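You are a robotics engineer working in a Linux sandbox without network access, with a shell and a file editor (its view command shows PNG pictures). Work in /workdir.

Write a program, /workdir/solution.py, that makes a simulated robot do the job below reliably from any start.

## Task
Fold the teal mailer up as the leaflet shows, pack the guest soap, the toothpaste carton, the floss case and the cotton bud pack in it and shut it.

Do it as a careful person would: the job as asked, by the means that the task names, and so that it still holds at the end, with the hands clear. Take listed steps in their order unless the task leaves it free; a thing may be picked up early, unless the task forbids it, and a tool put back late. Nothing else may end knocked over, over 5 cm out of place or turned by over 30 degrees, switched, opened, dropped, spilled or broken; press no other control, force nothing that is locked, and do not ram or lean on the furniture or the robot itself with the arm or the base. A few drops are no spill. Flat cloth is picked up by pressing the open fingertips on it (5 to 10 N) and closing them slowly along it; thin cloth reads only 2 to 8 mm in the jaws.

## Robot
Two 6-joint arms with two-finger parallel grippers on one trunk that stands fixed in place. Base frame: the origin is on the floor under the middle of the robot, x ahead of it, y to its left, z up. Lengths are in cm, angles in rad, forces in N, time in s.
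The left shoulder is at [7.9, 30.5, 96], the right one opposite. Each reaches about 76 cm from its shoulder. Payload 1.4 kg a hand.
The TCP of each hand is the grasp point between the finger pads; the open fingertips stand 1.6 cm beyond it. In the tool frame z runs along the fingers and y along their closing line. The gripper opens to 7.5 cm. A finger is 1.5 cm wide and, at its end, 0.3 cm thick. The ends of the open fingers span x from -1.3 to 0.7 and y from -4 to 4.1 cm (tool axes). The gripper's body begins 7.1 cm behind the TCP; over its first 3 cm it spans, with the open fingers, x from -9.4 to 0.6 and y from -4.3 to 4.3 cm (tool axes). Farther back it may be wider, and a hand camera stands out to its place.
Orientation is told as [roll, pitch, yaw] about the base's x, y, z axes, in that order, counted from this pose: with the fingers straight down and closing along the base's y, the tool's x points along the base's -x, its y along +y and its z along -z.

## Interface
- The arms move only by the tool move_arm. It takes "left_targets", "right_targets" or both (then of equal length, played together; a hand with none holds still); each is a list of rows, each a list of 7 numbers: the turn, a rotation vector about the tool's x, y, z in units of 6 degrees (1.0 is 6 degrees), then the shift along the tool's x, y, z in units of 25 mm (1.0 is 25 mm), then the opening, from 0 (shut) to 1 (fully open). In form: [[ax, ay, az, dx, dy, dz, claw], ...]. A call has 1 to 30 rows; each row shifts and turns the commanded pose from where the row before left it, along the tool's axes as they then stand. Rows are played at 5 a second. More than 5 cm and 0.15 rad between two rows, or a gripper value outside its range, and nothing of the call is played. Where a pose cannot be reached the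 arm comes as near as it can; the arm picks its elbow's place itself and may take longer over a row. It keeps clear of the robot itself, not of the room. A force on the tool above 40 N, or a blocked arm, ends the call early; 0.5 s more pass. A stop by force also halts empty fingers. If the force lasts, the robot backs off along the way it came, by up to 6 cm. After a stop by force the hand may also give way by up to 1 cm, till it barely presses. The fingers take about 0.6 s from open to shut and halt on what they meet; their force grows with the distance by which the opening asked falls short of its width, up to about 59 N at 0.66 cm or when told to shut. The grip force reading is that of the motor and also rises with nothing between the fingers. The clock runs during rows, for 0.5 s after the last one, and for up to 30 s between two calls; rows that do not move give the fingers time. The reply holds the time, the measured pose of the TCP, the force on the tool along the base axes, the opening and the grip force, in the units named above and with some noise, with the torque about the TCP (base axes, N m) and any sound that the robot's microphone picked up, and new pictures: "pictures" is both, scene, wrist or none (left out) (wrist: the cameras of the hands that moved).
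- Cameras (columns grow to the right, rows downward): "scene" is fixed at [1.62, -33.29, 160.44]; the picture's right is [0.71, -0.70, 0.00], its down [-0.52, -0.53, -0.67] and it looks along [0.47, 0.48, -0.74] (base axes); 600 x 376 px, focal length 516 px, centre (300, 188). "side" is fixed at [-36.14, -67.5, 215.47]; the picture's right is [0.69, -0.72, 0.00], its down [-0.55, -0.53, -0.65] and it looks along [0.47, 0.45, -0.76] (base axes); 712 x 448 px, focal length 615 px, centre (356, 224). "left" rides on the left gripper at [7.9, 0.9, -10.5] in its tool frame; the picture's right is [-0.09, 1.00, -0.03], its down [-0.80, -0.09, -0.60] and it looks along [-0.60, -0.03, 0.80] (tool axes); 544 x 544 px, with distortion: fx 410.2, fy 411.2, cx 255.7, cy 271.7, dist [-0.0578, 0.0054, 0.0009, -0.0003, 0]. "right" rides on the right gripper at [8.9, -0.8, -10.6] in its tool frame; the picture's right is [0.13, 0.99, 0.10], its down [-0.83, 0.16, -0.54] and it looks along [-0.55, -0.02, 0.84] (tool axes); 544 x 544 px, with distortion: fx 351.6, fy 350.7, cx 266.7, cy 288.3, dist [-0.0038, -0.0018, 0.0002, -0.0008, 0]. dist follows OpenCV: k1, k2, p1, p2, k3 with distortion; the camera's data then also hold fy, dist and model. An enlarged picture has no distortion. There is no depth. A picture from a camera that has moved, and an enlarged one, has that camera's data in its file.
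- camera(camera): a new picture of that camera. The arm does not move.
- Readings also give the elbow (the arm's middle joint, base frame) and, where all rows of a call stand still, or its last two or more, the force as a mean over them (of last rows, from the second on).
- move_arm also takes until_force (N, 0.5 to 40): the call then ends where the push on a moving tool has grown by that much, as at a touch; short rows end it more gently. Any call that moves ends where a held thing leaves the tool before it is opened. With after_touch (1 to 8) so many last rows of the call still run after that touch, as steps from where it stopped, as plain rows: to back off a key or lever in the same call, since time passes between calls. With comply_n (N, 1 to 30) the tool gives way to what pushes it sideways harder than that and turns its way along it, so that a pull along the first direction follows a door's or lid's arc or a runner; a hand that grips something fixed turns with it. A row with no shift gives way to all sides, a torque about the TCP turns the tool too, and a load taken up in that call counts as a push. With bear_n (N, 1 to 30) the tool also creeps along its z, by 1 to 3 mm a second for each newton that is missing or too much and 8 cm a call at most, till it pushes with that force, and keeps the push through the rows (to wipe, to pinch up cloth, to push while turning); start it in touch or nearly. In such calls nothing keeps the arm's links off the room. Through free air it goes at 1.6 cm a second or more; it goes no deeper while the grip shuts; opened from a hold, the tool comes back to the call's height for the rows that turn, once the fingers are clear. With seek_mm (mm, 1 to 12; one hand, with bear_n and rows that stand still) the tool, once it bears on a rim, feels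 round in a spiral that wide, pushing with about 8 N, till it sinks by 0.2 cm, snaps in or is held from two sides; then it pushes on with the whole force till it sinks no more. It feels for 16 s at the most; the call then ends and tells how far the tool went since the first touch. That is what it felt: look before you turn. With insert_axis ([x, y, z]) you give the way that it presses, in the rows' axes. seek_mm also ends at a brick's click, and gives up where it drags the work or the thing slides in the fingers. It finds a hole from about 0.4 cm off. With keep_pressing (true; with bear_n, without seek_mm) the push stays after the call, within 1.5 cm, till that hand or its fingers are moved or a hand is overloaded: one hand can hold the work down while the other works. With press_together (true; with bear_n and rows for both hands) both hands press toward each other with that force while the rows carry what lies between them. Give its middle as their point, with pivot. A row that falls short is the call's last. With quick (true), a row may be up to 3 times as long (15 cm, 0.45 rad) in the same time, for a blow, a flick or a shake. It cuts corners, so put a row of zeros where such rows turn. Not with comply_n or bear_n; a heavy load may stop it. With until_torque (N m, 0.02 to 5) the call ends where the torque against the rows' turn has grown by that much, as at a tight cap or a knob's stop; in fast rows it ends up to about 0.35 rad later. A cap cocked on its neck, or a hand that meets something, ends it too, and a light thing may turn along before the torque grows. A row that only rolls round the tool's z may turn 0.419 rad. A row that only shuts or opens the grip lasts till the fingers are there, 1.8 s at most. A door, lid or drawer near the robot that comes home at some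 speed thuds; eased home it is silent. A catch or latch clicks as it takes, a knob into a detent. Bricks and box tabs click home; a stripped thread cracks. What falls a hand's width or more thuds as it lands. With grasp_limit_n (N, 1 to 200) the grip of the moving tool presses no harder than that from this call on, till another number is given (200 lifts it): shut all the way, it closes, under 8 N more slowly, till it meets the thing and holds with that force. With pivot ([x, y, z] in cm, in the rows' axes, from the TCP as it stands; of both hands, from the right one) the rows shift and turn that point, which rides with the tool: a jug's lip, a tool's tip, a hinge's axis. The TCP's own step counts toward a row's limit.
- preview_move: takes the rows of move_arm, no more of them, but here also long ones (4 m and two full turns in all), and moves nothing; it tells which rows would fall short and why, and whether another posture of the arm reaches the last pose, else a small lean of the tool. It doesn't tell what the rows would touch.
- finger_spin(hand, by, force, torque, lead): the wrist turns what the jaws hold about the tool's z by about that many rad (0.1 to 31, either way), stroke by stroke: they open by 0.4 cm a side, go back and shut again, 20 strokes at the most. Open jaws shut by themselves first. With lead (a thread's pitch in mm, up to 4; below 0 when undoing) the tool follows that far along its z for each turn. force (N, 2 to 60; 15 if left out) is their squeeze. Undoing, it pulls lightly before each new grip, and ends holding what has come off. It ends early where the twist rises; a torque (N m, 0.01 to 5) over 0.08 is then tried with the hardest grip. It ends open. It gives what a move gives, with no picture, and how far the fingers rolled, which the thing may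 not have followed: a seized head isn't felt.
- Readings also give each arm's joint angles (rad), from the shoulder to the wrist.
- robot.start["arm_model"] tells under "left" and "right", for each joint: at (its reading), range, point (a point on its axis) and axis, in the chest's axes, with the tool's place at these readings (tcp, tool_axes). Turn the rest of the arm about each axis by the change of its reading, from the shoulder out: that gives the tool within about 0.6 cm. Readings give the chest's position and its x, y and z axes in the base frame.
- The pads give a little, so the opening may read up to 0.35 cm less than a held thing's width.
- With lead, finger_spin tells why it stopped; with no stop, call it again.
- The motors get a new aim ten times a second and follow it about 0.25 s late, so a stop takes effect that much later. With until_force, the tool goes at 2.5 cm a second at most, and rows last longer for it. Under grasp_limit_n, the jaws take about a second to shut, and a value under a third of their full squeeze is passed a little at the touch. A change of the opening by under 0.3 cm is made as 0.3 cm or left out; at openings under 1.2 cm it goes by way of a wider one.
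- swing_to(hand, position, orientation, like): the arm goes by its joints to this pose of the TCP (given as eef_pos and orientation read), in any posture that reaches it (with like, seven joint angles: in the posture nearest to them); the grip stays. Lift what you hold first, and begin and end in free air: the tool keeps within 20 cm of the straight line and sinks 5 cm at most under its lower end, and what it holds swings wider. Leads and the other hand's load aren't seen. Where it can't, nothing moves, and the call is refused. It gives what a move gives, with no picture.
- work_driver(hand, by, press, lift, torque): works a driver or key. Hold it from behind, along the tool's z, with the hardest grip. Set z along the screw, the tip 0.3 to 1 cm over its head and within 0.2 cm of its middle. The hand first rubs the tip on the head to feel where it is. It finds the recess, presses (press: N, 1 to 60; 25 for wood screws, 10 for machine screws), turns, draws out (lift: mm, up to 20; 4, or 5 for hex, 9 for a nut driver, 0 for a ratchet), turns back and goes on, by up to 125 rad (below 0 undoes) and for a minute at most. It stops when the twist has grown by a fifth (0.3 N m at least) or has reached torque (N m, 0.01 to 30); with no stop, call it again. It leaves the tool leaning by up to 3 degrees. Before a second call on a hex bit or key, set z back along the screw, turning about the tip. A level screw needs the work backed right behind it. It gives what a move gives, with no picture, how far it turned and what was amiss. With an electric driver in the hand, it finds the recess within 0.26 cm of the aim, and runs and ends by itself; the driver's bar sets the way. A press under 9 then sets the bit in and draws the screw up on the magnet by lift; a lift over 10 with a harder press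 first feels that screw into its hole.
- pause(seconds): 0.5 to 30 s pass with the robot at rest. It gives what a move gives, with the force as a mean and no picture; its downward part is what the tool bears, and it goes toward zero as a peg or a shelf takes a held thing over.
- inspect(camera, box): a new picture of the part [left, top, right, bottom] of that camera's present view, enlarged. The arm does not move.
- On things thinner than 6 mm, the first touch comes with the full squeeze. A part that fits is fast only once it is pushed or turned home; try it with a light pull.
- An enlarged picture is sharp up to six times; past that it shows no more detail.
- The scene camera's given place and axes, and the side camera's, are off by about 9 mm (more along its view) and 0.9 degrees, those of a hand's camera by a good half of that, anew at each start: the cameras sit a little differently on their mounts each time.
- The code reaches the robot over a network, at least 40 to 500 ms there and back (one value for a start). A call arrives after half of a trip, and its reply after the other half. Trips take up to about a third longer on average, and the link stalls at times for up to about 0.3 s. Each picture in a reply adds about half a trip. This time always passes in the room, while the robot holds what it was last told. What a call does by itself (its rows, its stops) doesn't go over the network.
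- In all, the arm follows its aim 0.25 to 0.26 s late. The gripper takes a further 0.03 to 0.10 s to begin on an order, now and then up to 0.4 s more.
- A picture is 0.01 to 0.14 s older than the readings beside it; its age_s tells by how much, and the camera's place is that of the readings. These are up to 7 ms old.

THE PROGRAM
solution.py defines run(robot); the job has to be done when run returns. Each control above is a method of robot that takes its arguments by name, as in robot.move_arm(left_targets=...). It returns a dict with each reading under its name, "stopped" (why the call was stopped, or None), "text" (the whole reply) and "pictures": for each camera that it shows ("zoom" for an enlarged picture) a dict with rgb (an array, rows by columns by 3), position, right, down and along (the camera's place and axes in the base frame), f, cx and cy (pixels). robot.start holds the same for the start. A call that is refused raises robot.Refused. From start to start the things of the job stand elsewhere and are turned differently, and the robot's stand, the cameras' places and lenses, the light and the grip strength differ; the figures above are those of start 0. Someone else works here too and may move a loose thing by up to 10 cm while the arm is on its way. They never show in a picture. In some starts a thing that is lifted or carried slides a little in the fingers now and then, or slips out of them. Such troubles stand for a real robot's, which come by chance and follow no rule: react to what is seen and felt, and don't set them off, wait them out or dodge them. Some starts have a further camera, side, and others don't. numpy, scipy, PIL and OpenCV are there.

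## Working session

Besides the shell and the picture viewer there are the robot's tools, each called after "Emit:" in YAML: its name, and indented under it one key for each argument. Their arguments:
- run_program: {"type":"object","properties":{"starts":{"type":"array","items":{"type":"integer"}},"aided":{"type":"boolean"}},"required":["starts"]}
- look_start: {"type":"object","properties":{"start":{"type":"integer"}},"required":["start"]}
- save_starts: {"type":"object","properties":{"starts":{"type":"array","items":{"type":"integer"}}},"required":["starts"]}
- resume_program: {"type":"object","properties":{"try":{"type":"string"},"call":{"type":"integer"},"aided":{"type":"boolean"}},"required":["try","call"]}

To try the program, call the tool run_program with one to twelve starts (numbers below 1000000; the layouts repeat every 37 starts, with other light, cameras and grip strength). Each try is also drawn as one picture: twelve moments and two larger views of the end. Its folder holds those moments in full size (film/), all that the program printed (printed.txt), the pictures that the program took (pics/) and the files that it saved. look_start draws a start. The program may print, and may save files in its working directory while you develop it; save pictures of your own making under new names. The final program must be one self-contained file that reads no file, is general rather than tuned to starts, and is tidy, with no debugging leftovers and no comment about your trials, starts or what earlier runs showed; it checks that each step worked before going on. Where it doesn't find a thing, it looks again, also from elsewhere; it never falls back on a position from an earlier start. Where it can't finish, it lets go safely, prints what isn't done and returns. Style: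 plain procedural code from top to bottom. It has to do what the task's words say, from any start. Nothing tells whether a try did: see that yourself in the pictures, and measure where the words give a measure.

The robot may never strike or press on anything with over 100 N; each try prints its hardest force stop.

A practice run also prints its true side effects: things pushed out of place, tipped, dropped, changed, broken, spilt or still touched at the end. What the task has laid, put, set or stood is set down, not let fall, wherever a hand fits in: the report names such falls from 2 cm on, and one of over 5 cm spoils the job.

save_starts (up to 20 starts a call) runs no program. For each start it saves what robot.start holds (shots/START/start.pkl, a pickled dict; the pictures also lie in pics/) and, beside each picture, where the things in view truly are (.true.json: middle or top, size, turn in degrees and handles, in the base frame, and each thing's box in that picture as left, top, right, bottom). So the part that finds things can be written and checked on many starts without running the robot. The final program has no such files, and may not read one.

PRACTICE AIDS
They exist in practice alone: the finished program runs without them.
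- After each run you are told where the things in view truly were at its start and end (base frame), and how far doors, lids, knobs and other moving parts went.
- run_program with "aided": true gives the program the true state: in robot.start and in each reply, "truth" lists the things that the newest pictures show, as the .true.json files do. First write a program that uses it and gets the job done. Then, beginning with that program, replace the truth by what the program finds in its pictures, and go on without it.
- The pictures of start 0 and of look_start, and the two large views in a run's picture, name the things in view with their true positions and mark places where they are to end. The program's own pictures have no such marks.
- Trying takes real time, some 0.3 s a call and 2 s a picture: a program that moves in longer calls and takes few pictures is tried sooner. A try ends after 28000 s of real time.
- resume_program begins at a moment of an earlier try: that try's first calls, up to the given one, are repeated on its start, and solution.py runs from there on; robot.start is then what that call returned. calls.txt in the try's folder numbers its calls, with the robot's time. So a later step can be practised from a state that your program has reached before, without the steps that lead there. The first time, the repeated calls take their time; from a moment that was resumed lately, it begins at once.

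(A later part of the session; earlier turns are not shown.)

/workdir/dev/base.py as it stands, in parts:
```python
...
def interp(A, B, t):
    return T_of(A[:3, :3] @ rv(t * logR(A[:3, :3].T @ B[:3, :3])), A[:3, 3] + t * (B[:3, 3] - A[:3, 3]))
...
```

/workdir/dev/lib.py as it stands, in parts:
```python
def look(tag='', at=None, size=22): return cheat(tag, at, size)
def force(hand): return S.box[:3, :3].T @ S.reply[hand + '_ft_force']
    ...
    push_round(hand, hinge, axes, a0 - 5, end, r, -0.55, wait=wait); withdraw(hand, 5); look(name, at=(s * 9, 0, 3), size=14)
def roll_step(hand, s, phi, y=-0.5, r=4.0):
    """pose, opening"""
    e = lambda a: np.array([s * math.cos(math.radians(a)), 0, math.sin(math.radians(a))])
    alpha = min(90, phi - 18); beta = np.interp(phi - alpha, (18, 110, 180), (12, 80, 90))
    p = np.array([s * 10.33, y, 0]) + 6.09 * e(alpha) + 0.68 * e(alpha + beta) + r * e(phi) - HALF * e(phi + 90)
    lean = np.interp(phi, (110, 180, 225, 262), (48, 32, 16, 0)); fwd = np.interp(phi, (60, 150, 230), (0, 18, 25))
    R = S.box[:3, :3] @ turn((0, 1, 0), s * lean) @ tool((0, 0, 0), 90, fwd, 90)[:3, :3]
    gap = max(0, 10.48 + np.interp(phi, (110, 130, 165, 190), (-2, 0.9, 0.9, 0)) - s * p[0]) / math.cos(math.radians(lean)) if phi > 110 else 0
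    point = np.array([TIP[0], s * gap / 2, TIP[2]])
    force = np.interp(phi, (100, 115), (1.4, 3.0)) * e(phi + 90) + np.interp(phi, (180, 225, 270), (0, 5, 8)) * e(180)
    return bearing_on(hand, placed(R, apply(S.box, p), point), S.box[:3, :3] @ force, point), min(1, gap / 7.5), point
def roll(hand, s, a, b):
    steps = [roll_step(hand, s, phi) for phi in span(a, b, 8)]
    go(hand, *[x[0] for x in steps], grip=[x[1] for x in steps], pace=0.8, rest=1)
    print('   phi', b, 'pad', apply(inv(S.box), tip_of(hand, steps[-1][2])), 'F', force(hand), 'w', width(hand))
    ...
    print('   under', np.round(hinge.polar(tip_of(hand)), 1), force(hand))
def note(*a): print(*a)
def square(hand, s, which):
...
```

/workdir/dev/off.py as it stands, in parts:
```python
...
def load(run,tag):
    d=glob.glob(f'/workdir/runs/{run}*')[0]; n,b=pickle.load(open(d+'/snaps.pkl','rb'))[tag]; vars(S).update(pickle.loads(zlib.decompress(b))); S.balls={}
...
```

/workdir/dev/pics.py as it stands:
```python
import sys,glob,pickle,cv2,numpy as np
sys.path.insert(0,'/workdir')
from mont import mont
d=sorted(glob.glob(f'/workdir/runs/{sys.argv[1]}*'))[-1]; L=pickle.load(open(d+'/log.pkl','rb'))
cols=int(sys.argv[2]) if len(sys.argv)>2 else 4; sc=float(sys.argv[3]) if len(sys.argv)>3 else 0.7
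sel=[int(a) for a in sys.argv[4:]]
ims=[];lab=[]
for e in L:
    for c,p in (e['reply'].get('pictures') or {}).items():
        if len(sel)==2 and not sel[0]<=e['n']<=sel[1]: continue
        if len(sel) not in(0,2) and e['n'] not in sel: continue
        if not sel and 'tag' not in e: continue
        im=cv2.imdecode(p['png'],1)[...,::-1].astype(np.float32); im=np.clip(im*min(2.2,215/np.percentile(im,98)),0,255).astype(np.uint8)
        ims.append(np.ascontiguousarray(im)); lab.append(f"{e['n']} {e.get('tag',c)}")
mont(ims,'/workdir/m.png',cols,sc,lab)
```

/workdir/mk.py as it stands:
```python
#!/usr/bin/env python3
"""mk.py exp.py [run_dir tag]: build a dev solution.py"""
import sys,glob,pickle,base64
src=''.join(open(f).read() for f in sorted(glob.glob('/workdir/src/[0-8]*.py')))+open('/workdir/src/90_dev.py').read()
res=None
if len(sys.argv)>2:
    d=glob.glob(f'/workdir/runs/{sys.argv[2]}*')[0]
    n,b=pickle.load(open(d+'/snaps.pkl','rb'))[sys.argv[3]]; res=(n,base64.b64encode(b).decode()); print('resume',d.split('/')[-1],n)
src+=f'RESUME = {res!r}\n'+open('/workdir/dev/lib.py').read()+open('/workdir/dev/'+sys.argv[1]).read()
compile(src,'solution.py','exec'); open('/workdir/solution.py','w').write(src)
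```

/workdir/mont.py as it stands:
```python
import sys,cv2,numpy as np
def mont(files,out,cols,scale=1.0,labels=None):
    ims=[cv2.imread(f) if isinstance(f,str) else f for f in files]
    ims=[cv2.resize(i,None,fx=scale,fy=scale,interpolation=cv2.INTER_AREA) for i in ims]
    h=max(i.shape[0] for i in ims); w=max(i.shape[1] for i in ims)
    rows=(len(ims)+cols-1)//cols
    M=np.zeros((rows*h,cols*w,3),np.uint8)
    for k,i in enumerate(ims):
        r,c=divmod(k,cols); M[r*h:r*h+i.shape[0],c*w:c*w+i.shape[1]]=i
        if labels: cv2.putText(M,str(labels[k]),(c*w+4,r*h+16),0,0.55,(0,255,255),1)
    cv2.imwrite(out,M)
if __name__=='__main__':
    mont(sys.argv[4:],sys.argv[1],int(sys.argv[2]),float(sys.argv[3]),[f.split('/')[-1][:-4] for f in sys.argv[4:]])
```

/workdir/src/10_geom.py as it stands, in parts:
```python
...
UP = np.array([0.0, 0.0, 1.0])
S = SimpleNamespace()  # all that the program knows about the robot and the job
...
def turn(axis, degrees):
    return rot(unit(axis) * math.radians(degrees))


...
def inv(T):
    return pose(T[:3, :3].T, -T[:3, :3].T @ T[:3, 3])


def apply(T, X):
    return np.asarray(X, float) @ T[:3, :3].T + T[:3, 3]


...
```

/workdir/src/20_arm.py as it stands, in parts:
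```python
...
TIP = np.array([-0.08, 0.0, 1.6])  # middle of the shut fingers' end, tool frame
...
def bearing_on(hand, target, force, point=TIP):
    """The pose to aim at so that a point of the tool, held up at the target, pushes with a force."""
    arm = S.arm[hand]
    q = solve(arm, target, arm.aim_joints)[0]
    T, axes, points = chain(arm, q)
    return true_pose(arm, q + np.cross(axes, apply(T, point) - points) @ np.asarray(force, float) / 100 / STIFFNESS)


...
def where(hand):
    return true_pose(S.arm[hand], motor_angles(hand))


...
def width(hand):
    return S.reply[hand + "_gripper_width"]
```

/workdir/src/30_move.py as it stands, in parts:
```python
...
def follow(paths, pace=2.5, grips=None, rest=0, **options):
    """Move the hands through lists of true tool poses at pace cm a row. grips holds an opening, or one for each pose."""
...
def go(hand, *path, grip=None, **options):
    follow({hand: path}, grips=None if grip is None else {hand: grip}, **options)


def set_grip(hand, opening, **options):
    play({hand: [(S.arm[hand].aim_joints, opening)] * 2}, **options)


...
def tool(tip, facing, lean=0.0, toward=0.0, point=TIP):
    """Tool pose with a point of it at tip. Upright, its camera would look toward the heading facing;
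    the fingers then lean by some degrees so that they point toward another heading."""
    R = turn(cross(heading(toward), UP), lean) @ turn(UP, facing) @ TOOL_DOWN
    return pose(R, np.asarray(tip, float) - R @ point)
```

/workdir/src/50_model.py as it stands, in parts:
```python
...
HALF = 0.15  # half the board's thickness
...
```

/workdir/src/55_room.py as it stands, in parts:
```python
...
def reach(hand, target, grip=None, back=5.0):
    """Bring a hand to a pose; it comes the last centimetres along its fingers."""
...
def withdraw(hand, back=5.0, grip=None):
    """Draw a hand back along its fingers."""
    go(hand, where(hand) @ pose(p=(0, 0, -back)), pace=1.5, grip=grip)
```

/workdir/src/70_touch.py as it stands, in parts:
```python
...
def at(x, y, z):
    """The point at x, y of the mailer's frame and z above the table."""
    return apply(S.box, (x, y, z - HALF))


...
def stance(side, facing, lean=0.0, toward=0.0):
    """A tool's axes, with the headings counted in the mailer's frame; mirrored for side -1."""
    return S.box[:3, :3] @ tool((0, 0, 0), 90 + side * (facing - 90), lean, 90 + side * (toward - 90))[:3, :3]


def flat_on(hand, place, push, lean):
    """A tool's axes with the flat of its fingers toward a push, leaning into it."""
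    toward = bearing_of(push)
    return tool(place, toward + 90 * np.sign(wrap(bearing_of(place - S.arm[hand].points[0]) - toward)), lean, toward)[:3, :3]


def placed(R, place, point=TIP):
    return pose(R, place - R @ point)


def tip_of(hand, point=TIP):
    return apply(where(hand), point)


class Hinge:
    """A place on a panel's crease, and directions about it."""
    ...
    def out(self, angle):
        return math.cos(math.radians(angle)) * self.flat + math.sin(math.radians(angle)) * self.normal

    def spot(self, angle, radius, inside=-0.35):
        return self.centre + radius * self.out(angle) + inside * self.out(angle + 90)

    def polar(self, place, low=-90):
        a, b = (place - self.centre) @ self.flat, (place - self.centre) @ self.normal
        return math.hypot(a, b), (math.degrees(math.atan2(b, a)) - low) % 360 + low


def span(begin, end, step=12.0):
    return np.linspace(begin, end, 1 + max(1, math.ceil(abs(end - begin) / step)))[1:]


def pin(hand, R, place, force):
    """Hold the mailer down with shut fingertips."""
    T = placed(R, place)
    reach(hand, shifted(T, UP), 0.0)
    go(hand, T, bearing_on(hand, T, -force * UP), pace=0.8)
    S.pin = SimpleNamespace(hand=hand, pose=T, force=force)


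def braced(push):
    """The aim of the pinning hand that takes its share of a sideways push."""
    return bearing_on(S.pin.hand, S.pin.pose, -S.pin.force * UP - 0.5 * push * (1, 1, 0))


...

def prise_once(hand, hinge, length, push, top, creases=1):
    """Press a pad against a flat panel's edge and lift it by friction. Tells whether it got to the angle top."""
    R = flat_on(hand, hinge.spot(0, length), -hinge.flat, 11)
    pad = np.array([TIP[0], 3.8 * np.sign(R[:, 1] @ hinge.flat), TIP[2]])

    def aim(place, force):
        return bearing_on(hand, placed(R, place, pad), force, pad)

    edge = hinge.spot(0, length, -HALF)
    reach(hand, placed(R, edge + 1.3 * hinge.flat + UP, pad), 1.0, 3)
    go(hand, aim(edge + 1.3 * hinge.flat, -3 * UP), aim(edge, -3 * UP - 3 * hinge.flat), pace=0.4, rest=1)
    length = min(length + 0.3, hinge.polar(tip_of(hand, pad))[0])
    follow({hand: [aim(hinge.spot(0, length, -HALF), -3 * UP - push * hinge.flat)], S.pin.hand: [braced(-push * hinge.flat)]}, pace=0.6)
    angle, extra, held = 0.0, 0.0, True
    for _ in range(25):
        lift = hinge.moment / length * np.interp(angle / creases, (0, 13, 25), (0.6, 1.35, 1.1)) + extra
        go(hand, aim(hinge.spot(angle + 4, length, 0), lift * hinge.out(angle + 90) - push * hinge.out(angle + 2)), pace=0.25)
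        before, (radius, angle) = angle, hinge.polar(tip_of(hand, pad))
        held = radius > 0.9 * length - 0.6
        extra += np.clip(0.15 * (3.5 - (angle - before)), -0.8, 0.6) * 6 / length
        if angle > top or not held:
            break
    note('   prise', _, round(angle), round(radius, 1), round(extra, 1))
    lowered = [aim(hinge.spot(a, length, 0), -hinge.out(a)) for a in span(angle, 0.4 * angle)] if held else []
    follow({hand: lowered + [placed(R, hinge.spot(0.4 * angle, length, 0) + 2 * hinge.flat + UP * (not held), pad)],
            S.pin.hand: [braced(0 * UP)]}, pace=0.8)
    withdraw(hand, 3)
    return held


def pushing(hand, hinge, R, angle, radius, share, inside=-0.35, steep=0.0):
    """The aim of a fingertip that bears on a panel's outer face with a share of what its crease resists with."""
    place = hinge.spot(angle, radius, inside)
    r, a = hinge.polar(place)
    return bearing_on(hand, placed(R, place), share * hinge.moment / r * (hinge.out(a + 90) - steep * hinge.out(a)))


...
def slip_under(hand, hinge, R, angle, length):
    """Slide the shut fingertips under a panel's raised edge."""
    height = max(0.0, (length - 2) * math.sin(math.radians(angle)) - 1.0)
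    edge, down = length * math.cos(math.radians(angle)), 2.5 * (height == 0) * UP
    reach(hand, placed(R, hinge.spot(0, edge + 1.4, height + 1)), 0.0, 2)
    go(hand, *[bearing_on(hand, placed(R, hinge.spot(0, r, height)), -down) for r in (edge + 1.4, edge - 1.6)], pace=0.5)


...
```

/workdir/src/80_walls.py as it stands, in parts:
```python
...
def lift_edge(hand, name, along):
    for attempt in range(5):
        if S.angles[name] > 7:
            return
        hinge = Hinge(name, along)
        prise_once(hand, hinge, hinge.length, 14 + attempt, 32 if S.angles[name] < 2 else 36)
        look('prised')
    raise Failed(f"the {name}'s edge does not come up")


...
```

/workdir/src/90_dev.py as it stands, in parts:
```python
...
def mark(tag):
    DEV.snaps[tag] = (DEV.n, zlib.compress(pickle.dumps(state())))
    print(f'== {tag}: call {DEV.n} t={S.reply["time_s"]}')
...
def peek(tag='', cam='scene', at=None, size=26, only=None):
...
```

View /workdir/m.png

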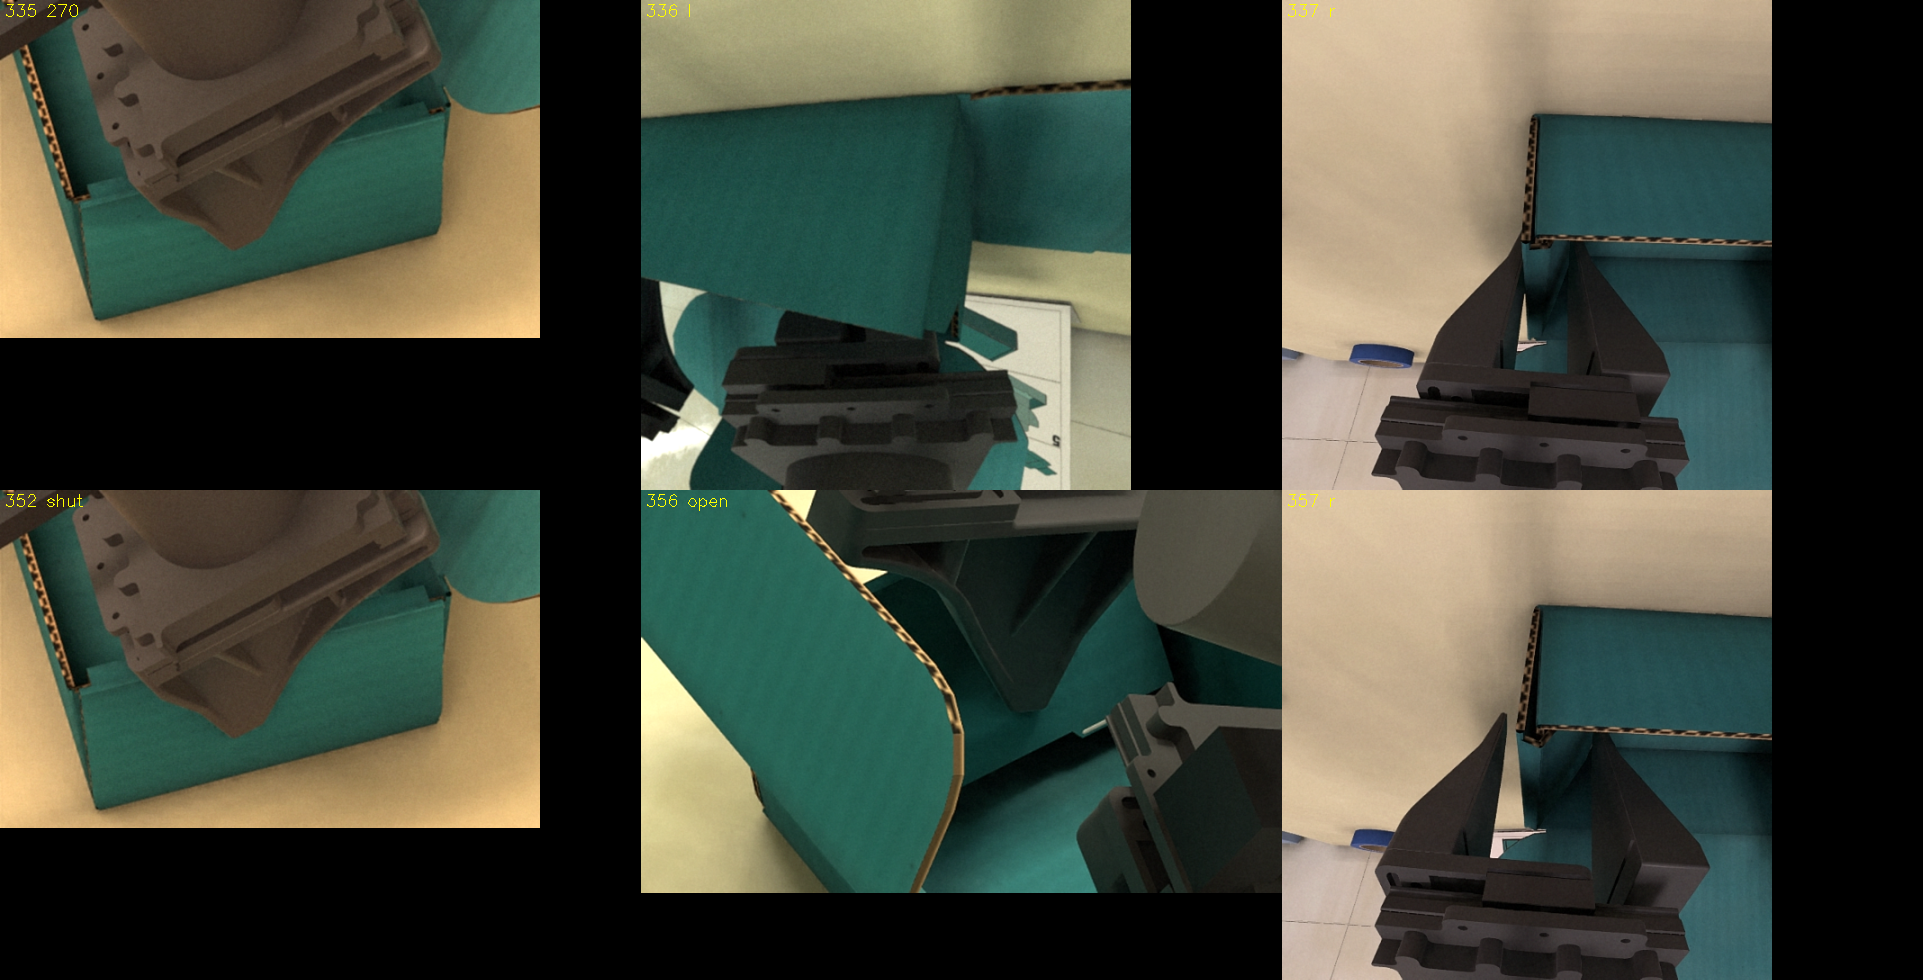

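```bash
cd /workdir && cat > dev/x29.py <<'E'
def main(robot):
    hand, s = 'right', 1
    def L(t):
        print(t, 'w', width(hand), S.reply['right_gripper_force'], force(hand), apply(inv(S.box), tip_of(hand)), end=' '); S.angles.update(peek(t, 'right')[1])
    set_grip(hand, 0.0, grasp_limit_n=200)
    T = placed(where(hand)[:3, :3], at(10.0, -0.7, 2.9))
    go(hand, T, pace=0.5, rest=2); L('free')
    go(hand, bearing_on(hand, T, 3 * UP), pace=0.5, rest=2); L('up'); mark('in')
    T = where(hand)
    for f in (8, 16, 24):
        go(hand, bearing_on(hand, T, -f * UP), pace=0.7, rest=2); L(f'down{f}')
    go(hand, bearing_on(hand, T, -14 * UP), pace=0.7, rest=2)
    for g in (24, 16, 10):
        set_grip(hand, 0.0, grasp_limit_n=g); L(f'grip{g}')
    go(hand, where(hand)); set_grip(hand, 0.6); L('open')
E
./mk.py x29.py 043 270
```

```text
resume 043_start12 334
```

Emit:
resume_program:
  try: "043_start12"
  call: 334
  aided: true

```text
start 12: the program ran to its end; ended at 657 s after 21 calls; force stops 0; side effects: kit box is still touched; picture: runs/045_start12/film.png
truly, at the start (base frame, cm): teal mailer middle [43.4, -0.2, 73.6], turned -156.0 degrees; guest soap middle [31.8, -34.0, 74.5], turned 145.0 degrees; teal mailer inside top [43.6, -0.6, 73.8], turned -156.0 degrees; toothpaste carton middle [44.9, 27.2, 74.5], turned 177.0 degrees; floss case middle [40.2, -30.4, 74.3], turned -172.0 degrees; cotton bud pack middle [28.5, 38.1, 74.4], turned 172.0 degrees; teal mailer right front ear middle [28.3, 2.8, 73.6], turned to -0.0 degrees (shut 90.0, open 0.0); teal mailer front wall middle [39.8, 8.0, 73.6], turned to 0.0 degrees (shut 90.0, open 0.0); teal mailer right back ear middle [35.4, -13.3, 73.6], turned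 to 0.0 degrees (shut 90.0, open 0.0); teal mailer right wall top middle [28.0, -6.9, 73.6], turned to 0.0 degrees (shut 90.0, open 0.0); teal mailer right outer wall middle [31.1, -5.6, 73.6], turned to -0.0 degrees (shut 90.0, open 0.0); teal mailer right inner wall middle [25.0, -8.3, 73.6], turned to 0.0 degrees (shut 90.0, open 0.0); teal mailer right lid wing middle [40.1, -21.1, 73.6], turned to 0.0 degrees (shut 90.0, open 0.0); teal mailer back wall middle [47.0, -8.4, 73.6], turned to -0.0 degrees (shut 90.0, open 0.0); teal mailer left front ear middle [51.4, 13.0, 73.6], turned to -0.0 degrees (shut 90.0, open 0.0); teal mailer lid middle [50.5, -16.4, 73.6], turned to -0.0 degrees (shut 90.0, open 0.0)
truly, at the end (base frame, cm): teal mailer middle [42.6, -0.5, 73.6], turned -94.0 degrees; guest soap middle [31.8, -34.0, 74.5], turned 145.0 degrees; toothpaste carton middle [44.9, 27.2, 74.5], turned 177.0 degrees; floss case middle [40.2, -30.3, 74.3], turned -173.0 degrees; cotton bud pack middle [28.5, 38.1, 74.4], turned 172.0 degrees; teal mailer right outer wall middle [41.8, -10.8, 76.7], turned to 89.6 degrees (shut 90.0, open 0.0); teal mailer right inner wall middle [41.8, -10.1, 76.9], turned to 100.5 degrees (shut 90.0, open 0.0); teal mailer right front ear middle [38.4, -10.2, 76.7], turned to 89.5 degrees (shut 90.0, open 0.0); teal mailer right wall top middle [41.8, -10.4, 79.8], turned to 78.7 degrees (shut 90.0, open 0.0); teal mailer right back ear middle [45.3, -10.7, 76.7], turned to 89.5 degrees (shut 90.0, open 0.0); teal mailer left front ear middle [39.9, 9.8, 76.7], turned to 88.5 degrees (shut 90.0, open 0.0); teal mailer left back ear middle [46.8, 9.3, 76.7], turned to 89.4 degrees (shut 90.0, open 0.0); teal mailer left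 outer wall middle [43.6, 12.9, 73.6], turned to 0.1 degrees (shut 90.0, open 0.0); teal mailer front wall middle [36.5, 0.0, 76.7], turned to 86.6 degrees (shut 90.0, open 0.0); teal mailer back wall middle [48.7, -0.9, 76.7], turned to 85.8 degrees (shut 90.0, open 0.0); teal mailer left wall top middle [43.9, 16.3, 73.6], turned to 0.2 degrees (shut 90.0, open 0.0)
truly, parts that move: teal mailer right front ear turns from 90 (shut) to 0 (open) degrees: -0 at the start, -0 to 89.6 on the way, 89.5 at the end; teal mailer front wall turns from 90 (shut) to 0 (open) degrees: 0 at the start, 0 to 86.6 on the way, 86.6 at the end; teal mailer right back ear turns from 90 (shut) to 0 (open) degrees: 0 at the start, 0 to 89.6 on the way, 89.5 at the end; teal mailer right wall top turns from 90 (shut) to 0 (open) degrees: 0 at the start, 0 to 97.5 on the way, 78.7 at the end; teal mailer right outer wall turns from 90 (shut) to 0 (open) degrees: -0 at the start, -0 to 89.9 on the way, 89.6 at the end; teal mailer right inner wall turns from 90 (shut) to 0 (open) degrees: 0 at the start, 0 to 109.4 on the way, 100.5 at the end; teal mailer right lid wing turns from 90 (shut) to 0 (open) degrees: 0 at the start, 0 to 0 on the way, 0 at the end; teal mailer back wall turns from 90 (shut) to 0 (open) degrees: -0 at the start, -0 to 85.8 on the way, 85.8 at the end
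free w 1.73 49.3 [1.48 0.4  2.7 ] [ 9.7  -0.73  2.71] [337] free ([42.5, -0.4, 73.6], -94.0, 0) Rinner=83.8 Rrim=83.3
up w 1.59 41.7 [ 1.46  0.6  -2.  ] [ 9.74 -0.66  2.79] [339] up ([42.5, -0.4, 73.6], -94.0, 0) Rinner=90.5 Rrim=78.8
== in: call 339 t=640.6
down8 w 1.35 30.0 [ 1.51 -0.09  7.3 ] [ 9.94 -0.81  2.6 ] [341] down8 ([42.5, -0.4, 73.6], -94.0, 0) Rinner=102.1 Rrim=71.6
down16 w 0.89 51.1 [-2.31  1.44 13.  ] [10.39 -0.98  2.41] [343] down16 ([42.6, -0.5, 73.6], -94.0, 0) Rinner=109.4 Rrim=70.7
down24 w 0.86 51.1 [-2.16  0.85 20.8 ] [10.62 -1.3   2.14] [345] down24 ([42.6, -0.5, 73.6], -94.0, 0) 
grip24 w 0.89 26.9 [-1.48 -0.4  13.5 ] [10.41 -0.93  2.45] [348] grip24 ([42.6, -0.5, 73.6], -94.0, 0) 
grip16 w 0.92 16.0 [-0.81  0.14 11.4 ] [10.4  -0.92  2.45] [350] grip16 ([42.6, -0.5, 73.6], -94.0, 0) 
grip10 w 0.95 11.4 [-1.33  1.81  9.5 ] [10.37 -0.95  2.36] [352] grip10 ([42.6, -0.5, 73.6], -94.0, 0) Rinner=101.8 Rrim=78.5
open w 4.54 0.1 [ 0.7   0.05 -0.3 ] [10.38 -0.99  2.41] [355] open ([42.6, -0.5, 73.6], -94.0, 0) Rinner=100.5
```

```bash
cd /workdir && python3 - <<'E'
import pickle
L=pickle.load(open('/workdir/runs/045_start12/log.pkl','rb'))
keys=set()
for e in L: keys|=set(e['reply']); 
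print([k for k in keys if not k.startswith(('left_','right_','chest'))], [e['n'] for e in L if 'click' in e['reply']['text']])
p='src/70_touch.py'; s=open(p).read()
i=s.index('def prise_once'); j=s.index('def pushing')
s=s[:i]+'''def prise(hand, hinge, length, push, top, creases=1):
    """Press a pad against a flat panel's edge, lift it by friction and turn it on to the angle top."""
    R = flat_on(hand, hinge.spot(0, length), -hinge.flat, 11)
    pad = np.array([TIP[0], 2.3 * np.sign(R[:, 1] @ hinge.flat), TIP[2]])

    def aim(place, force):
        return bearing_on(hand, placed(R, place, pad), force, pad)

    edge = hinge.spot(0, length, -HALF)
    reach(hand, placed(R, edge + 1.3 * hinge.flat + UP, pad), 0.6, 3)
    go(hand, aim(edge + 1.3 * hinge.flat, -3 * UP), aim(edge, -3 * UP - 3 * hinge.flat), pace=0.4, rest=1)
    length = min(length + 0.3, hinge.polar(tip_of(hand, pad))[0])
    follow({hand: [aim(hinge.spot(0, length, -HALF), -3 * UP - push * hinge.flat)], S.pin.hand: [braced(-push * hinge.flat)]}, pace=0.6)
    angle, extra, held = 0.0, 0.0, True
    for _ in range(30):
        step = 4 if angle < 20 else 7
        lift = hinge.moment / length * np.interp(angle / creases, (0, 13, 25), (0.6, 1.35, 1.1))
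        press = min(push, 3 + lift / math.tan(math.radians(max(1, angle - 12))))
        go(hand, aim(hinge.spot(angle + step, length, 0), (lift + extra) * hinge.out(angle + 90) - press * hinge.out(angle + step / 2)), pace=0.06 * step)
        before, (radius, angle) = angle, hinge.polar(tip_of(hand, pad))
        note(f' {angle:.0f}/{radius:.1f}', end='')
        held = radius > 0.9 * length - 0.6
        extra += np.clip(0.15 * (step - 0.5 - (angle - before)), -0.8, 0.6) * 6 / length
        if angle > top or not held:
            break
    note('   prise', round(extra, 1))
    lowered = [aim(hinge.spot(a, length, 0), -hinge.out(a)) for a in span(angle, 0.4 * angle)] if held else []
    follow({hand: lowered + [placed(R, hinge.spot(0.4 * angle, length, 0) + 1.5 * hinge.flat + UP, pad)],
            S.pin.hand: [braced(0 * UP)]}, pace=0.8)
    withdraw(hand, 3)


'''+s[j:]
open(p,'w').write(s)
p='src/80_walls.py'; s=open(p).read()
s=s.replace("prise_once(hand, hinge, hinge.length, 14 + attempt, 32 if S.angles[name] < 2 else 36)","prise(hand, hinge, hinge.length, 14 + attempt, 38)")
open(p,'w').write(s)
p='dev/lib.py'; s=open(p).read()
s=s.replace("def note(*a): print(*a)","def note(*a, **k): print(*a, **k)")
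i=s.index('def roll_step'); j=s.index('def roll(')
s=s[:i]+'''def roll_step(hand, s, phi, y=-0.5):
    """pose, opening"""
    e = lambda a: np.array([s * math.cos(math.radians(a)), 0, math.sin(math.radians(a))])
    alpha = np.interp(phi, (20, 45, 128), (0, 10, 90)); beta = np.interp(phi, (20, 45, 128, 160, 212, 270), (0, 7, 7, 12, 12, 70)); r = 4.2
    p = np.array([s * 10.33, y, 0]) + 6.09 * e(alpha) + 0.68 * e(alpha + beta) + r * e(phi) - HALF * e(phi + 90)
    lean = np.interp(phi, (128, 180, 225, 262), (48, 34, 16, 0)); fwd = np.interp(phi, (70, 160, 230), (0, 18, 25))
    R = S.box[:3, :3] @ turn((0, 1, 0), s * lean) @ tool((0, 0, 0), 90, fwd, 90)[:3, :3]
    gap = max(0, 10.48 + np.interp(phi, (128, 145, 175, 195), (-3, 0.9, 0.9, 0)) - s * p[0]) / math.cos(math.radians(lean)) if phi > 128 else 0
    point = np.array([TIP[0], s * min(gap, 7.5) / 2, TIP[2]])
    force = np.interp(phi, (120, 150), (1.4, 3.0)) * e(phi + 90) + np.interp(phi, (180, 225, 270), (0, 1, 2)) * e(180)
    return bearing_on(hand, placed(R, apply(S.box, p), point), S.box[:3, :3] @ force, point), min(1, gap / 7.5), point
'''+s[j:]
open(p,'w').write(s)
E
cat > dev/x30.py <<'E'
def main(robot):
    hand, s = 'right', 1; L = lambda t: (look(t, at=(11, 0, 4), size=12))
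    def W(t):
        print(t, 'w', width(hand), S.reply['right_gripper_force'], force(hand), apply(inv(S.box), tip_of(hand)), end=' '); S.angles.update(peek(t, 'right')[1])
    prise(hand, Hinge('right rim', 0), 6.74, 10, 58, 2); look('prised', at=(17, 0, 2), size=12, ); mark('prised')
    square(hand, s, 'back'); square(hand, s, 'front'); mark('square')
    slip_under(hand, Hinge('right inner', -0.5), stance(s, 90, 48, 180), S.angles['right inner'], 6.1)
    a = 25
    for b in (128, 160, 190, 225, 250, 270):
        roll(hand, s, a, b); L(str(b)); a = b; mark(str(b))
    set_grip(hand, 0.0, grasp_limit_n=12); W('shut'); mark('shut')
    T = where(hand); go(hand, bearing_on(hand, T, -10 * UP), pace=0.7, rest=2); W('down')
    set_grip(hand, 0.0, grasp_limit_n=7); W('ease')
    go(hand, where(hand)); set_grip(hand, 0.4, grasp_limit_n=200); W('open'); withdraw(hand, 6); L('out'); mark('out')
    R = stance(s, 100, 55, 165); p = at(9.3, 0, 6.3)
    reach(hand, placed(R, p + UP), 0.0, 3)
    for f in (8, 14, 20, 26):
        go(hand, bearing_on(hand, placed(R, p), -f * UP), pace=0.8, rest=1); W(f'press{f}')
    go(hand, placed(R, p + 2 * UP), pace=1.5); L('end'); mark('end')
E
./mk.py x30.py 042 ears
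```

```text
['time_s', 'text', 'pictures', 'taken', 'truth', "right joints allow a turn about the tool's z of", 'stopped'] []
resume 042_start12 287
```

Emit:
resume_program:
  try: "042_start12"
  call: 287
  aided: true

```text
start 12: the program ran to its end; ended at 656 s after 70 calls; force stops 0; side effects: kit box is still touched; kit box right inner is still touched; picture: runs/046_start12/film.png
truly, at the start (base frame, cm): teal mailer middle [43.4, -0.2, 73.6], turned -156.0 degrees; guest soap middle [31.8, -34.0, 74.5], turned 145.0 degrees; teal mailer inside top [43.6, -0.6, 73.8], turned -156.0 degrees; toothpaste carton middle [44.9, 27.2, 74.5], turned 177.0 degrees; floss case middle [40.2, -30.4, 74.3], turned -172.0 degrees; cotton bud pack middle [28.5, 38.1, 74.4], turned 172.0 degrees; teal mailer right front ear middle [28.3, 2.8, 73.6], turned to -0.0 degrees (shut 90.0, open 0.0); teal mailer front wall middle [39.8, 8.0, 73.6], turned to 0.0 degrees (shut 90.0, open 0.0); teal mailer right back ear middle [35.4, -13.3, 73.6], turned to 0.0 degrees (shut 90.0, open 0.0); teal mailer right wall top middle [28.0, -6.9, 73.6], turned to 0.0 degrees (shut 90.0, open 0.0); teal mailer right outer wall middle [31.1, -5.6, 73.6], turned to -0.0 degrees (shut 90.0, open 0.0); teal mailer right inner wall middle [25.0, -8.3, 73.6], turned to 0.0 degrees (shut 90.0, open 0.0); teal mailer right lid wing middle [40.1, -21.1, 73.6], turned to 0.0 degrees (shut 90.0, open 0.0); teal mailer back wall middle [47.0, -8.4, 73.6], turned to -0.0 degrees (shut 90.0, open 0.0); teal mailer left front ear middle [51.4, 13.0, 73.6], turned to -0.0 degrees (shut 90.0, open 0.0); teal mailer lid middle [50.5, -16.4, 73.6], turned to -0.0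 degrees (shut 90.0, open 0.0)
truly, at the end (base frame, cm): teal mailer middle [42.5, -0.5, 73.6], turned -94.0 degrees; guest soap middle [31.8, -34.0, 74.5], turned 145.0 degrees; teal mailer inside top [42.9, -0.5, 73.8], turned -94.0 degrees; toothpaste carton middle [44.9, 27.2, 74.5], turned 177.0 degrees; floss case middle [40.2, -30.4, 74.3], turned -172.0 degrees; cotton bud pack middle [28.5, 38.1, 74.4], turned 172.0 degrees; teal mailer right inner wall middle [41.7, -12.9, 79.6], turned to 41.0 degrees (shut 90.0, open 0.0); teal mailer left front ear middle [39.7, 9.7, 76.7], turned to 88.5 degrees (shut 90.0, open 0.0); teal mailer left back ear middle [46.6, 9.3, 76.7], turned to 89.4 degrees (shut 90.0, open 0.0); teal mailer right front ear middle [38.4, -10.4, 76.7], turned to 88.2 degrees (shut 90.0, open 0.0); teal mailer right wall top middle [41.5, -15.5, 77.7], turned to 69.8 degrees (shut 90.0, open 0.0); teal mailer right back ear middle [45.3, -11.0, 76.7], turned to 83.4 degrees (shut 90.0, open 0.0); teal mailer right outer wall middle [41.7, -13.3, 75.5], turned to 37.8 degrees (shut 90.0, open 0.0); teal mailer left outer wall middle [43.3, 12.8, 73.6], turned to 0.0 degrees (shut 90.0, open 0.0); teal mailer front wall middle [36.4, -0.1, 76.7], turned to 86.6 degrees (shut 90.0, open 0.0); teal mailer back wall middle [48.6, -0.9, 76.7], turned to 86.0 degrees (shut 90.0, open 0.0)
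truly, parts that move: teal mailer right front ear turns from 90 (shut) to 0 (open) degrees: -0 at the start, -10.2 to 155.9 on the way, 88.2 at the end; teal mailer front wall turns from 90 (shut) to 0 (open) degrees: 0 at the start, 0 to 92.3 on the way, 86.6 at the end; teal mailer right back ear turns from 90 (shut) to 0 (open) degrees: 0 at the start, -17.9 to 154.9 on the way, 83.4 at the end; teal mailer right wall top turns from 90 (shut) to 0 (open) degrees: 0 at the start, -0.8 to 98.1 on the way, 69.8 at the end; teal mailer right outer wall turns from 90 (shut) to 0 (open) degrees: -0 at the start, -0 to 90.3 on the way, 37.8 at the end; teal mailer right inner wall turns from 90 (shut) to 0 (open) degrees: 0 at the start, 0 to 63.1 on the way, 41 at the end; teal mailer right lid wing turns from 90 (shut) to 0 (open) degrees: 0 at the start, -0.6 to 0.1 on the way, -0.6 at the end; teal mailer back wall turns from 90 (shut) to 0 (open) degrees: -0 at the start, -0 to 86 on the way, 86 at the end
4.0, 0) front=92.3 RfrontE=91.1
    r tip [ 9.16 -2.73  5.78] lag [-0.65  0.41  1.77] [ 2.52 -2.54  0.65] F [ 0.61 -1.56  5.5 ] w 0.0
[319] square ([42.5, -0.4, 73.6], -94.0, 0) front=86.7 RfrontE=88.2
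== square: call 319 t=611.1
   phi 128 pad [ 7.76 -0.94  9.88] F [0.04 0.81 1.2 ] w 0.0
[324] 128 ([42.5, -0.4, 73.6], -94.0, 0) RbackE=89.8 RfrontE=89.8 Rinner=37.2 Router=90.3 Rrim=7.1
== 128: call 324 t=623.3
   phi 160 pad [ 4.78 -0.68 10.63] F [-0.14 -0.91  8.6 ] w 6.56
[326] 160 ([42.5, -0.4, 73.6], -94.0, 0) RbackE=88.9 RfrontE=89.0 Rinner=45.6 Router=86.0 Rrim=82.3
== 160: call 326 t=626.0
   phi 190 pad [ 4.5  -0.41  8.44] F [ 0.65 -2.16 10.8 ] w 5.37
[328] 190 ([42.5, -0.4, 73.6], -94.0, 0) back=85.9 RbackE=90.4 Rinner=38.4 Router=89.0 Rrim=97.5
== 190: call 328 t=627.8
   phi 225 pad [ 5.25 -0.06  5.64] F [-1.61 -1.32  8.  ] w 3.59
[330] 225 ([42.5, -0.4, 73.6], -94.0, 0) RbackE=89.4 Rinner=51.0
== 225: call 330 t=629.8
   phi 250 pad [6.43 0.11 4.08] F [-2.9 -0.1  5.6] w 2.24
[332] 250 ([42.5, -0.4, 73.6], -94.0, 0) Rinner=59.3
== 250: call 332 t=631.5
   phi 270 pad [7.74 0.17 3.34] F [-1.93 -1.04  0.4 ] w 0.89
[334] 270 ([42.5, -0.4, 73.6], -94.0, 0) Rinner=63.1
== 270: call 334 t=633.2
shut w 0.0 39.4 [-1.97 -0.54  2.4 ] [8.52 0.13 3.08] [336] shut ([42.5, -0.4, 73.6], -94.0, 0) Rinner=61.8
== shut: call 336 t=634.5
down w 0.0 39.7 [-2.46  0.73  3.6 ] [ 8.15 -1.16  1.94] [338] down ([42.5, -0.4, 73.6], -94.0, 0) 
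ease w 0.0 39.5 [-2.73  1.81  3.5 ] [ 8.15 -1.16  1.94] [340] ease ([42.5, -0.4, 73.6], -94.0, 0) 
open w 3.0 0.1 [-1.51  0.09  0.3 ] [ 6.41 -0.97  2.54] [343] open ([42.5, -0.5, 73.6], -94.0, 0) Rinner=58.9
[345] out ([42.5, -0.5, 73.6], -94.0, 0) RbackE=87.4 RfrontE=88.2 Rinner=39.3 Router=59.4 Rrim=68.6
== out: call 345 t=641.9
press8 w 0.0 39.6 [ 1.54 -1.9  10.5 ] [ 9.4  -0.69  6.45] [349] press8 ([42.5, -0.5, 73.6], -94.0, 0) RbackE=90.4 RfrontE=89.7 Rinner=45.3 Router=36.0 Rrim=78.1
press14 w 0.0 38.9 [ 0.78 -1.05 15.1 ] [ 9.35 -0.74  6.31] [351] press14 ([42.5, -0.5, 73.6], -94.0, 0) RbackE=92.8 RfrontE=92.2
press20 w 0.0 38.5 [-0.44 -0.83 21.3 ] [ 9.42 -0.82  6.16] [353] press20 ([42.5, -0.5, 73.6], -94.0, 0) RbackE=94.1 RfrontE=93.5 Rinner=46.3 Rrim=77.1
press26 w 0.0 39.2 [-1.17 -0.48 25.  ] [ 9.57 -1.23  5.56] [355] press26 ([42.5, -0.5, 73.6], -94.0, 0) RbackE=95.6 RfrontE=95.1 Rinner=47.1 Rrim=76.4
[357] end ([42.5, -0.5, 73.6], -94.0, 0) RbackE=83.4 RfrontE=88.2 Rinner=41.0 Router=37.8 Rrim=69.8
== end: call 357 t=655.6
```

```bash
cd /workdir && head -3 runs/046_start12/printed.txt; python3 dev/pics.py 046 3 0.8 324 326 328
```

```text
 3/6.3 6/6.4 9/6.4 12/6.4 15/6.4 18/6.4 21/6.4 28/6.4 34/6.4 40/6.5 46/6.5 53/6.5 60/6.4   prise 0.5
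[307] prised ([42.5, -0.4, 73.6], -94.0, 0) Rinner=22.8 Rrim=-0.8
== prised: call 307 t=597.1
```

View /workdir/m.png

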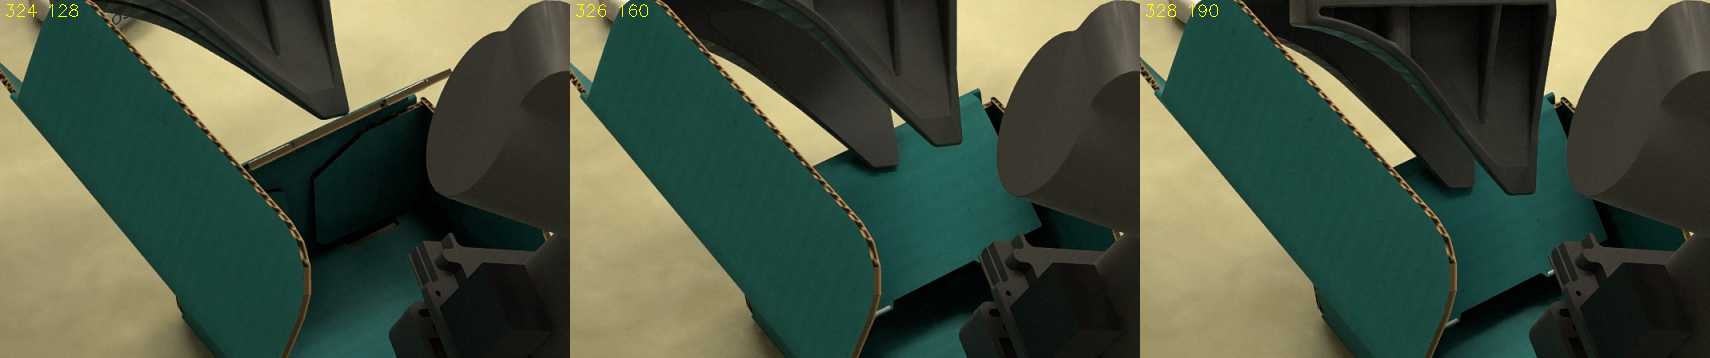

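```bash
cd /workdir && python3 - <<'E'
p='dev/lib.py'; s=open(p).read()
s=s.replace("gap = max(0, 10.48 + np.interp(phi, (128, 145, 175, 195), (-3, 0.9, 0.9, 0)) - s * p[0]) / math.cos(math.radians(lean)) if phi > 128 else 0",
"gap = (10.48 + np.interp(phi, (120, 145, 175, 195), (2.6, 1.0, 0.8, 0)) - s * p[0]) / math.cos(math.radians(lean)) if phi > 120 else np.interp(phi, (75, 112), (0, 7))")
open(p,'w').write(s)
p='dev/x30.py'; s=open(p).read()
s='\n'.join(l for l in s.split('\n') if 'prise(' not in l and 'square(' not in l)
open('dev/x31.py','w').write(s)
E
./mk.py x31.py 046 square
```

```text
resume 046_start12 319
```

Emit:
resume_program:
  try: "046_start12"
  call: 319
  aided: true

```text
start 12: the program ran to its end; ended at 657 s after 39 calls; force stops 0; side effects: kit box is still touched; kit box right inner is still touched; picture: runs/047_start12/film.png
truly, at the start (base frame, cm): teal mailer middle [43.4, -0.2, 73.6], turned -156.0 degrees; guest soap middle [31.8, -34.0, 74.5], turned 145.0 degrees; teal mailer inside top [43.6, -0.6, 73.8], turned -156.0 degrees; toothpaste carton middle [44.9, 27.2, 74.5], turned 177.0 degrees; floss case middle [40.2, -30.4, 74.3], turned -172.0 degrees; cotton bud pack middle [28.5, 38.1, 74.4], turned 172.0 degrees; teal mailer right front ear middle [28.3, 2.8, 73.6], turned to -0.0 degrees (shut 90.0, open 0.0); teal mailer front wall middle [39.8, 8.0, 73.6], turned to 0.0 degrees (shut 90.0, open 0.0); teal mailer right back ear middle [35.4, -13.3, 73.6], turned to 0.0 degrees (shut 90.0, open 0.0); teal mailer right wall top middle [28.0, -6.9, 73.6], turned to 0.0 degrees (shut 90.0, open 0.0); teal mailer right outer wall middle [31.1, -5.6, 73.6], turned to -0.0 degrees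 (shut 90.0, open 0.0); teal mailer right inner wall middle [25.0, -8.3, 73.6], turned to 0.0 degrees (shut 90.0, open 0.0); teal mailer right lid wing middle [40.1, -21.1, 73.6], turned to 0.0 degrees (shut 90.0, open 0.0); teal mailer back wall middle [47.0, -8.4, 73.6], turned to -0.0 degrees (shut 90.0, open 0.0); teal mailer left front ear middle [51.4, 13.0, 73.6], turned to -0.0 degrees (shut 90.0, open 0.0); teal mailer lid middle [50.5, -16.4, 73.6], turned to -0.0 degrees (shut 90.0, open 0.0)
truly, at the end (base frame, cm): teal mailer middle [42.5, -0.4, 73.6], turned -94.0 degrees; guest soap middle [31.8, -34.0, 74.5], turned 145.0 degrees; teal mailer inside top [42.9, -0.4, 73.8], turned -94.0 degrees; toothpaste carton middle [44.9, 27.2, 74.5], turned 177.0 degrees; floss case middle [40.2, -30.4, 74.3], turned -172.0 degrees; cotton bud pack middle [28.5, 38.1, 74.4], turned 172.0 degrees; teal mailer right inner wall middle [41.7, -11.6, 80.0], turned to 78.4 degrees (shut 90.0, open 0.0); teal mailer right wall top middle [41.5, -14.4, 78.9], turned to 32.1 degrees (shut 90.0, open 0.0); teal mailer left front ear middle [39.7, 9.9, 76.7], turned to 88.5 degrees (shut 90.0, open 0.0); teal mailer left back ear middle [46.6, 9.4, 76.7], turned to 89.4 degrees (shut 90.0, open 0.0); teal mailer right front ear middle [38.3, -10.3, 76.7], turned to 86.0 degrees (shut 90.0, open 0.0); teal mailer right outer wall middle [41.7, -12.6, 76.1], turned to 53.1 degrees (shut 90.0, open 0.0); teal mailer right back ear middle [45.3, -10.7, 76.7], turned to 87.4 degrees (shut 90.0, open 0.0); teal mailer left outer wall middle [43.4, 13.0, 73.6], turned to 0.0 degrees (shut 90.0, open 0.0); teal mailer front wall middle [36.4, 0.0, 76.7], turned to 86.7 degrees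 (shut 90.0, open 0.0); teal mailer back wall middle [48.6, -0.8, 76.7], turned to 86.0 degrees (shut 90.0, open 0.0)
truly, parts that move: teal mailer right front ear turns from 90 (shut) to 0 (open) degrees: -0 at the start, -0 to 91.1 on the way, 86 at the end; teal mailer front wall turns from 90 (shut) to 0 (open) degrees: 0 at the start, 0 to 92.3 on the way, 86.7 at the end; teal mailer right back ear turns from 90 (shut) to 0 (open) degrees: 0 at the start, 0 to 94.4 on the way, 87.4 at the end; teal mailer right wall top turns from 90 (shut) to 0 (open) degrees: 0 at the start, -0.8 to 60 on the way, 32.1 at the end; teal mailer right outer wall turns from 90 (shut) to 0 (open) degrees: -0 at the start, -0 to 90.5 on the way, 53.1 at the end; teal mailer right inner wall turns from 90 (shut) to 0 (open) degrees: 0 at the start, 0 to 134.4 on the way, 78.4 at the end; teal mailer right lid wing turns from 90 (shut) to 0 (open) degrees: 0 at the start, -0.6 to 0.1 on the way, -0.6 at the end; teal mailer back wall turns from 90 (shut) to 0 (open) degrees: -0 at the start, -0 to 86 on the way, 86 at the end
   phi 128 pad [ 7.56 -0.91 10.25] F [0.61 1.35 0.8 ] w 7.16
[324] 128 ([42.5, -0.4, 73.6], -94.0, 0) RbackE=89.3 RfrontE=89.3 Rinner=39.5 Router=88.4 Rrim=7.5
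== 128: call 324 t=623.2
   phi 160 pad [ 6.34 -0.94  7.92] F [0.44 0.93 1.6 ] w 6.7
[326] 160 ([42.5, -0.4, 73.6], -94.0, 0) RbackE=90.0 RfrontE=90.0 Rinner=63.4 Router=90.4 Rrim=14.7
== 160: call 326 t=625.5
   phi 190 pad [ 6.57 -0.98  5.47] F [0.47 0.43 0.2 ] w 5.43
[328] 190 ([42.5, -0.4, 73.6], -94.0, 0) Rinner=101.0 Rrim=12.9
== 190: call 328 t=627.3
   phi 225 pad [ 7.37 -1.    3.64] F [ 0.63 -0.46  0.9 ] w 3.67
[330] 225 ([42.5, -0.4, 73.6], -94.0, 0) Rinner=129.2 Router=87.8 Rrim=10.0
== 225: call 330 t=629.2
  !! 331 stopped in row 5 (right hand): the held thing left the tool; the commanded pose is now the measured one []
   phi 250 pad [ 8.58 -0.82  2.76] F [-0.32 -1.13  2.1 ] w 2.16
[333] 250 ([42.5, -0.4, 73.6], -94.0, 0) RbackE=89.9 RfrontE=90.0 Rinner=133.7 Router=90.4 Rrim=25.5
== 250: call 333 t=632.8
   phi 270 pad [ 9.74 -0.83  2.54] F [ 0.11 -1.6   0.8 ] w 1.05
[335] 270 ([42.5, -0.4, 73.6], -94.0, 0) Rinner=124.9 Rrim=51.2
== 270: call 335 t=634.4
shut w 0.92 11.7 [-0.36 -0.53  1.2 ] [10.27 -0.84  2.55] [337] shut ([42.5, -0.4, 73.6], -94.0, 0) Rinner=122.1 Rrim=56.3
== shut: call 337 t=635.5
down w 0.89 9.6 [-2.09  1.26  5.6 ] [10.32 -0.96  2.41] [339] down ([42.5, -0.4, 73.6], -94.0, 0) Rinner=119.8 Rrim=59.8
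ease w 0.89 9.1 [-1.55  0.69  6.5 ] [10.32 -0.96  2.4 ] [341] ease ([42.5, -0.4, 73.6], -94.0, 0) 
open w 3.0 0.2 [-0.7   1.45  0.5 ] [10.16 -0.83  2.54] [344] open ([42.5, -0.4, 73.6], -94.0, 0) Rinner=116.4 Router=89.4 Rrim=47.8
[346] out ([42.5, -0.4, 73.6], -94.0, 0) RbackE=87.4 RfrontE=88.2 Rinner=77.5 Router=56.0 Rrim=32.5
== out: call 346 t=643.0
press8 w 0.0 39.1 [ 0.97 -0.93 10.3 ] [ 9.35 -0.19  6.44] [350] press8 ([42.5, -0.4, 73.6], -94.0, 0) RbackE=94.0 Rinner=85.2 Router=57.2 Rrim=33.9
press14 w 0.0 39.0 [-1.19 -0.18 15.9 ] [ 9.37 -0.19  6.29] [352] press14 ([42.5, -0.4, 73.6], -94.0, 0) 
press20 w 0.0 40.2 [-0.12  0.29 20.  ] [ 9.43 -0.31  6.01] [354] press20 ([42.5, -0.4, 73.6], -94.0, 0) 
press26 w 0.0 39.3 [ 0.97  0.47 26.3 ] [ 9.52 -0.55  5.72] [356] press26 ([42.5, -0.4, 73.6], -94.0, 0) Rinner=87.1 Rrim=32.1
[358] end ([42.5, -0.4, 73.6], -94.0, 0) RbackE=87.4 RfrontE=86.0 Rinner=78.4 Router=53.1
== end: call 358 t=656.8
```

```bash
cd /workdir && cat > dev/x32.py <<'E'
def main(robot):
    hand, s = 'right', 1; L = lambda t: (look(t, at=(9, 0, 3), size=9))
    def W(t):
        print('w', width(hand), S.reply['right_gripper_force'], force(hand), apply(inv(S.box), tip_of(hand)), end=' '); S.angles.update(peek(t, 'right')[1])
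    R = stance(s, 90, 25, 90)
    go(hand, placed(R, at(8.9, 0, 2.0)), placed(R, at(8.9, 0.3, 1.1)), grip=0.46, pace=0.5, rest=1); W('low')
    go(hand, placed(R, at(9.3, 0.3, 1.1)), grip=0.0, pace=0.5, rest=2, grasp_limit_n=10); W('10')
    for g in (16, 22, 30, 40, 200):
        set_grip(hand, 0.0, grasp_limit_n=g); go(hand, placed(R, at(10.48 - width(hand) / 2, 0.3, 1.1))); W(f'g{g}')
        if width(hand) < 1: break
    mark('in')
    for g in (10, 5):
        set_grip(hand, 0.0, grasp_limit_n=g); W(f'g{g}')
    T = where(hand); go(hand, bearing_on(hand, T, -8 * UP), pace=0.7, rest=2); W('down')
    go(hand, where(hand)); set_grip(hand, 0.4, grasp_limit_n=200); W('open'); withdraw(hand, 7); L('out'); mark('out')
    R = stance(s, 100, 25, 130); p = at(9.8, 0, 6.5)
    reach(hand, placed(R, p + UP), 0.0, 3)
    for f in (6, 12, 18):
        go(hand, bearing_on(hand, placed(R, p), -f * UP), pace=0.8, rest=1); W(f'press{f}')
    go(hand, placed(R, p + 2 * UP), pace=1.5); L('end'); mark('end')
E
./mk.py x32.py 043 270
```

```text
resume 043_start12 334
```

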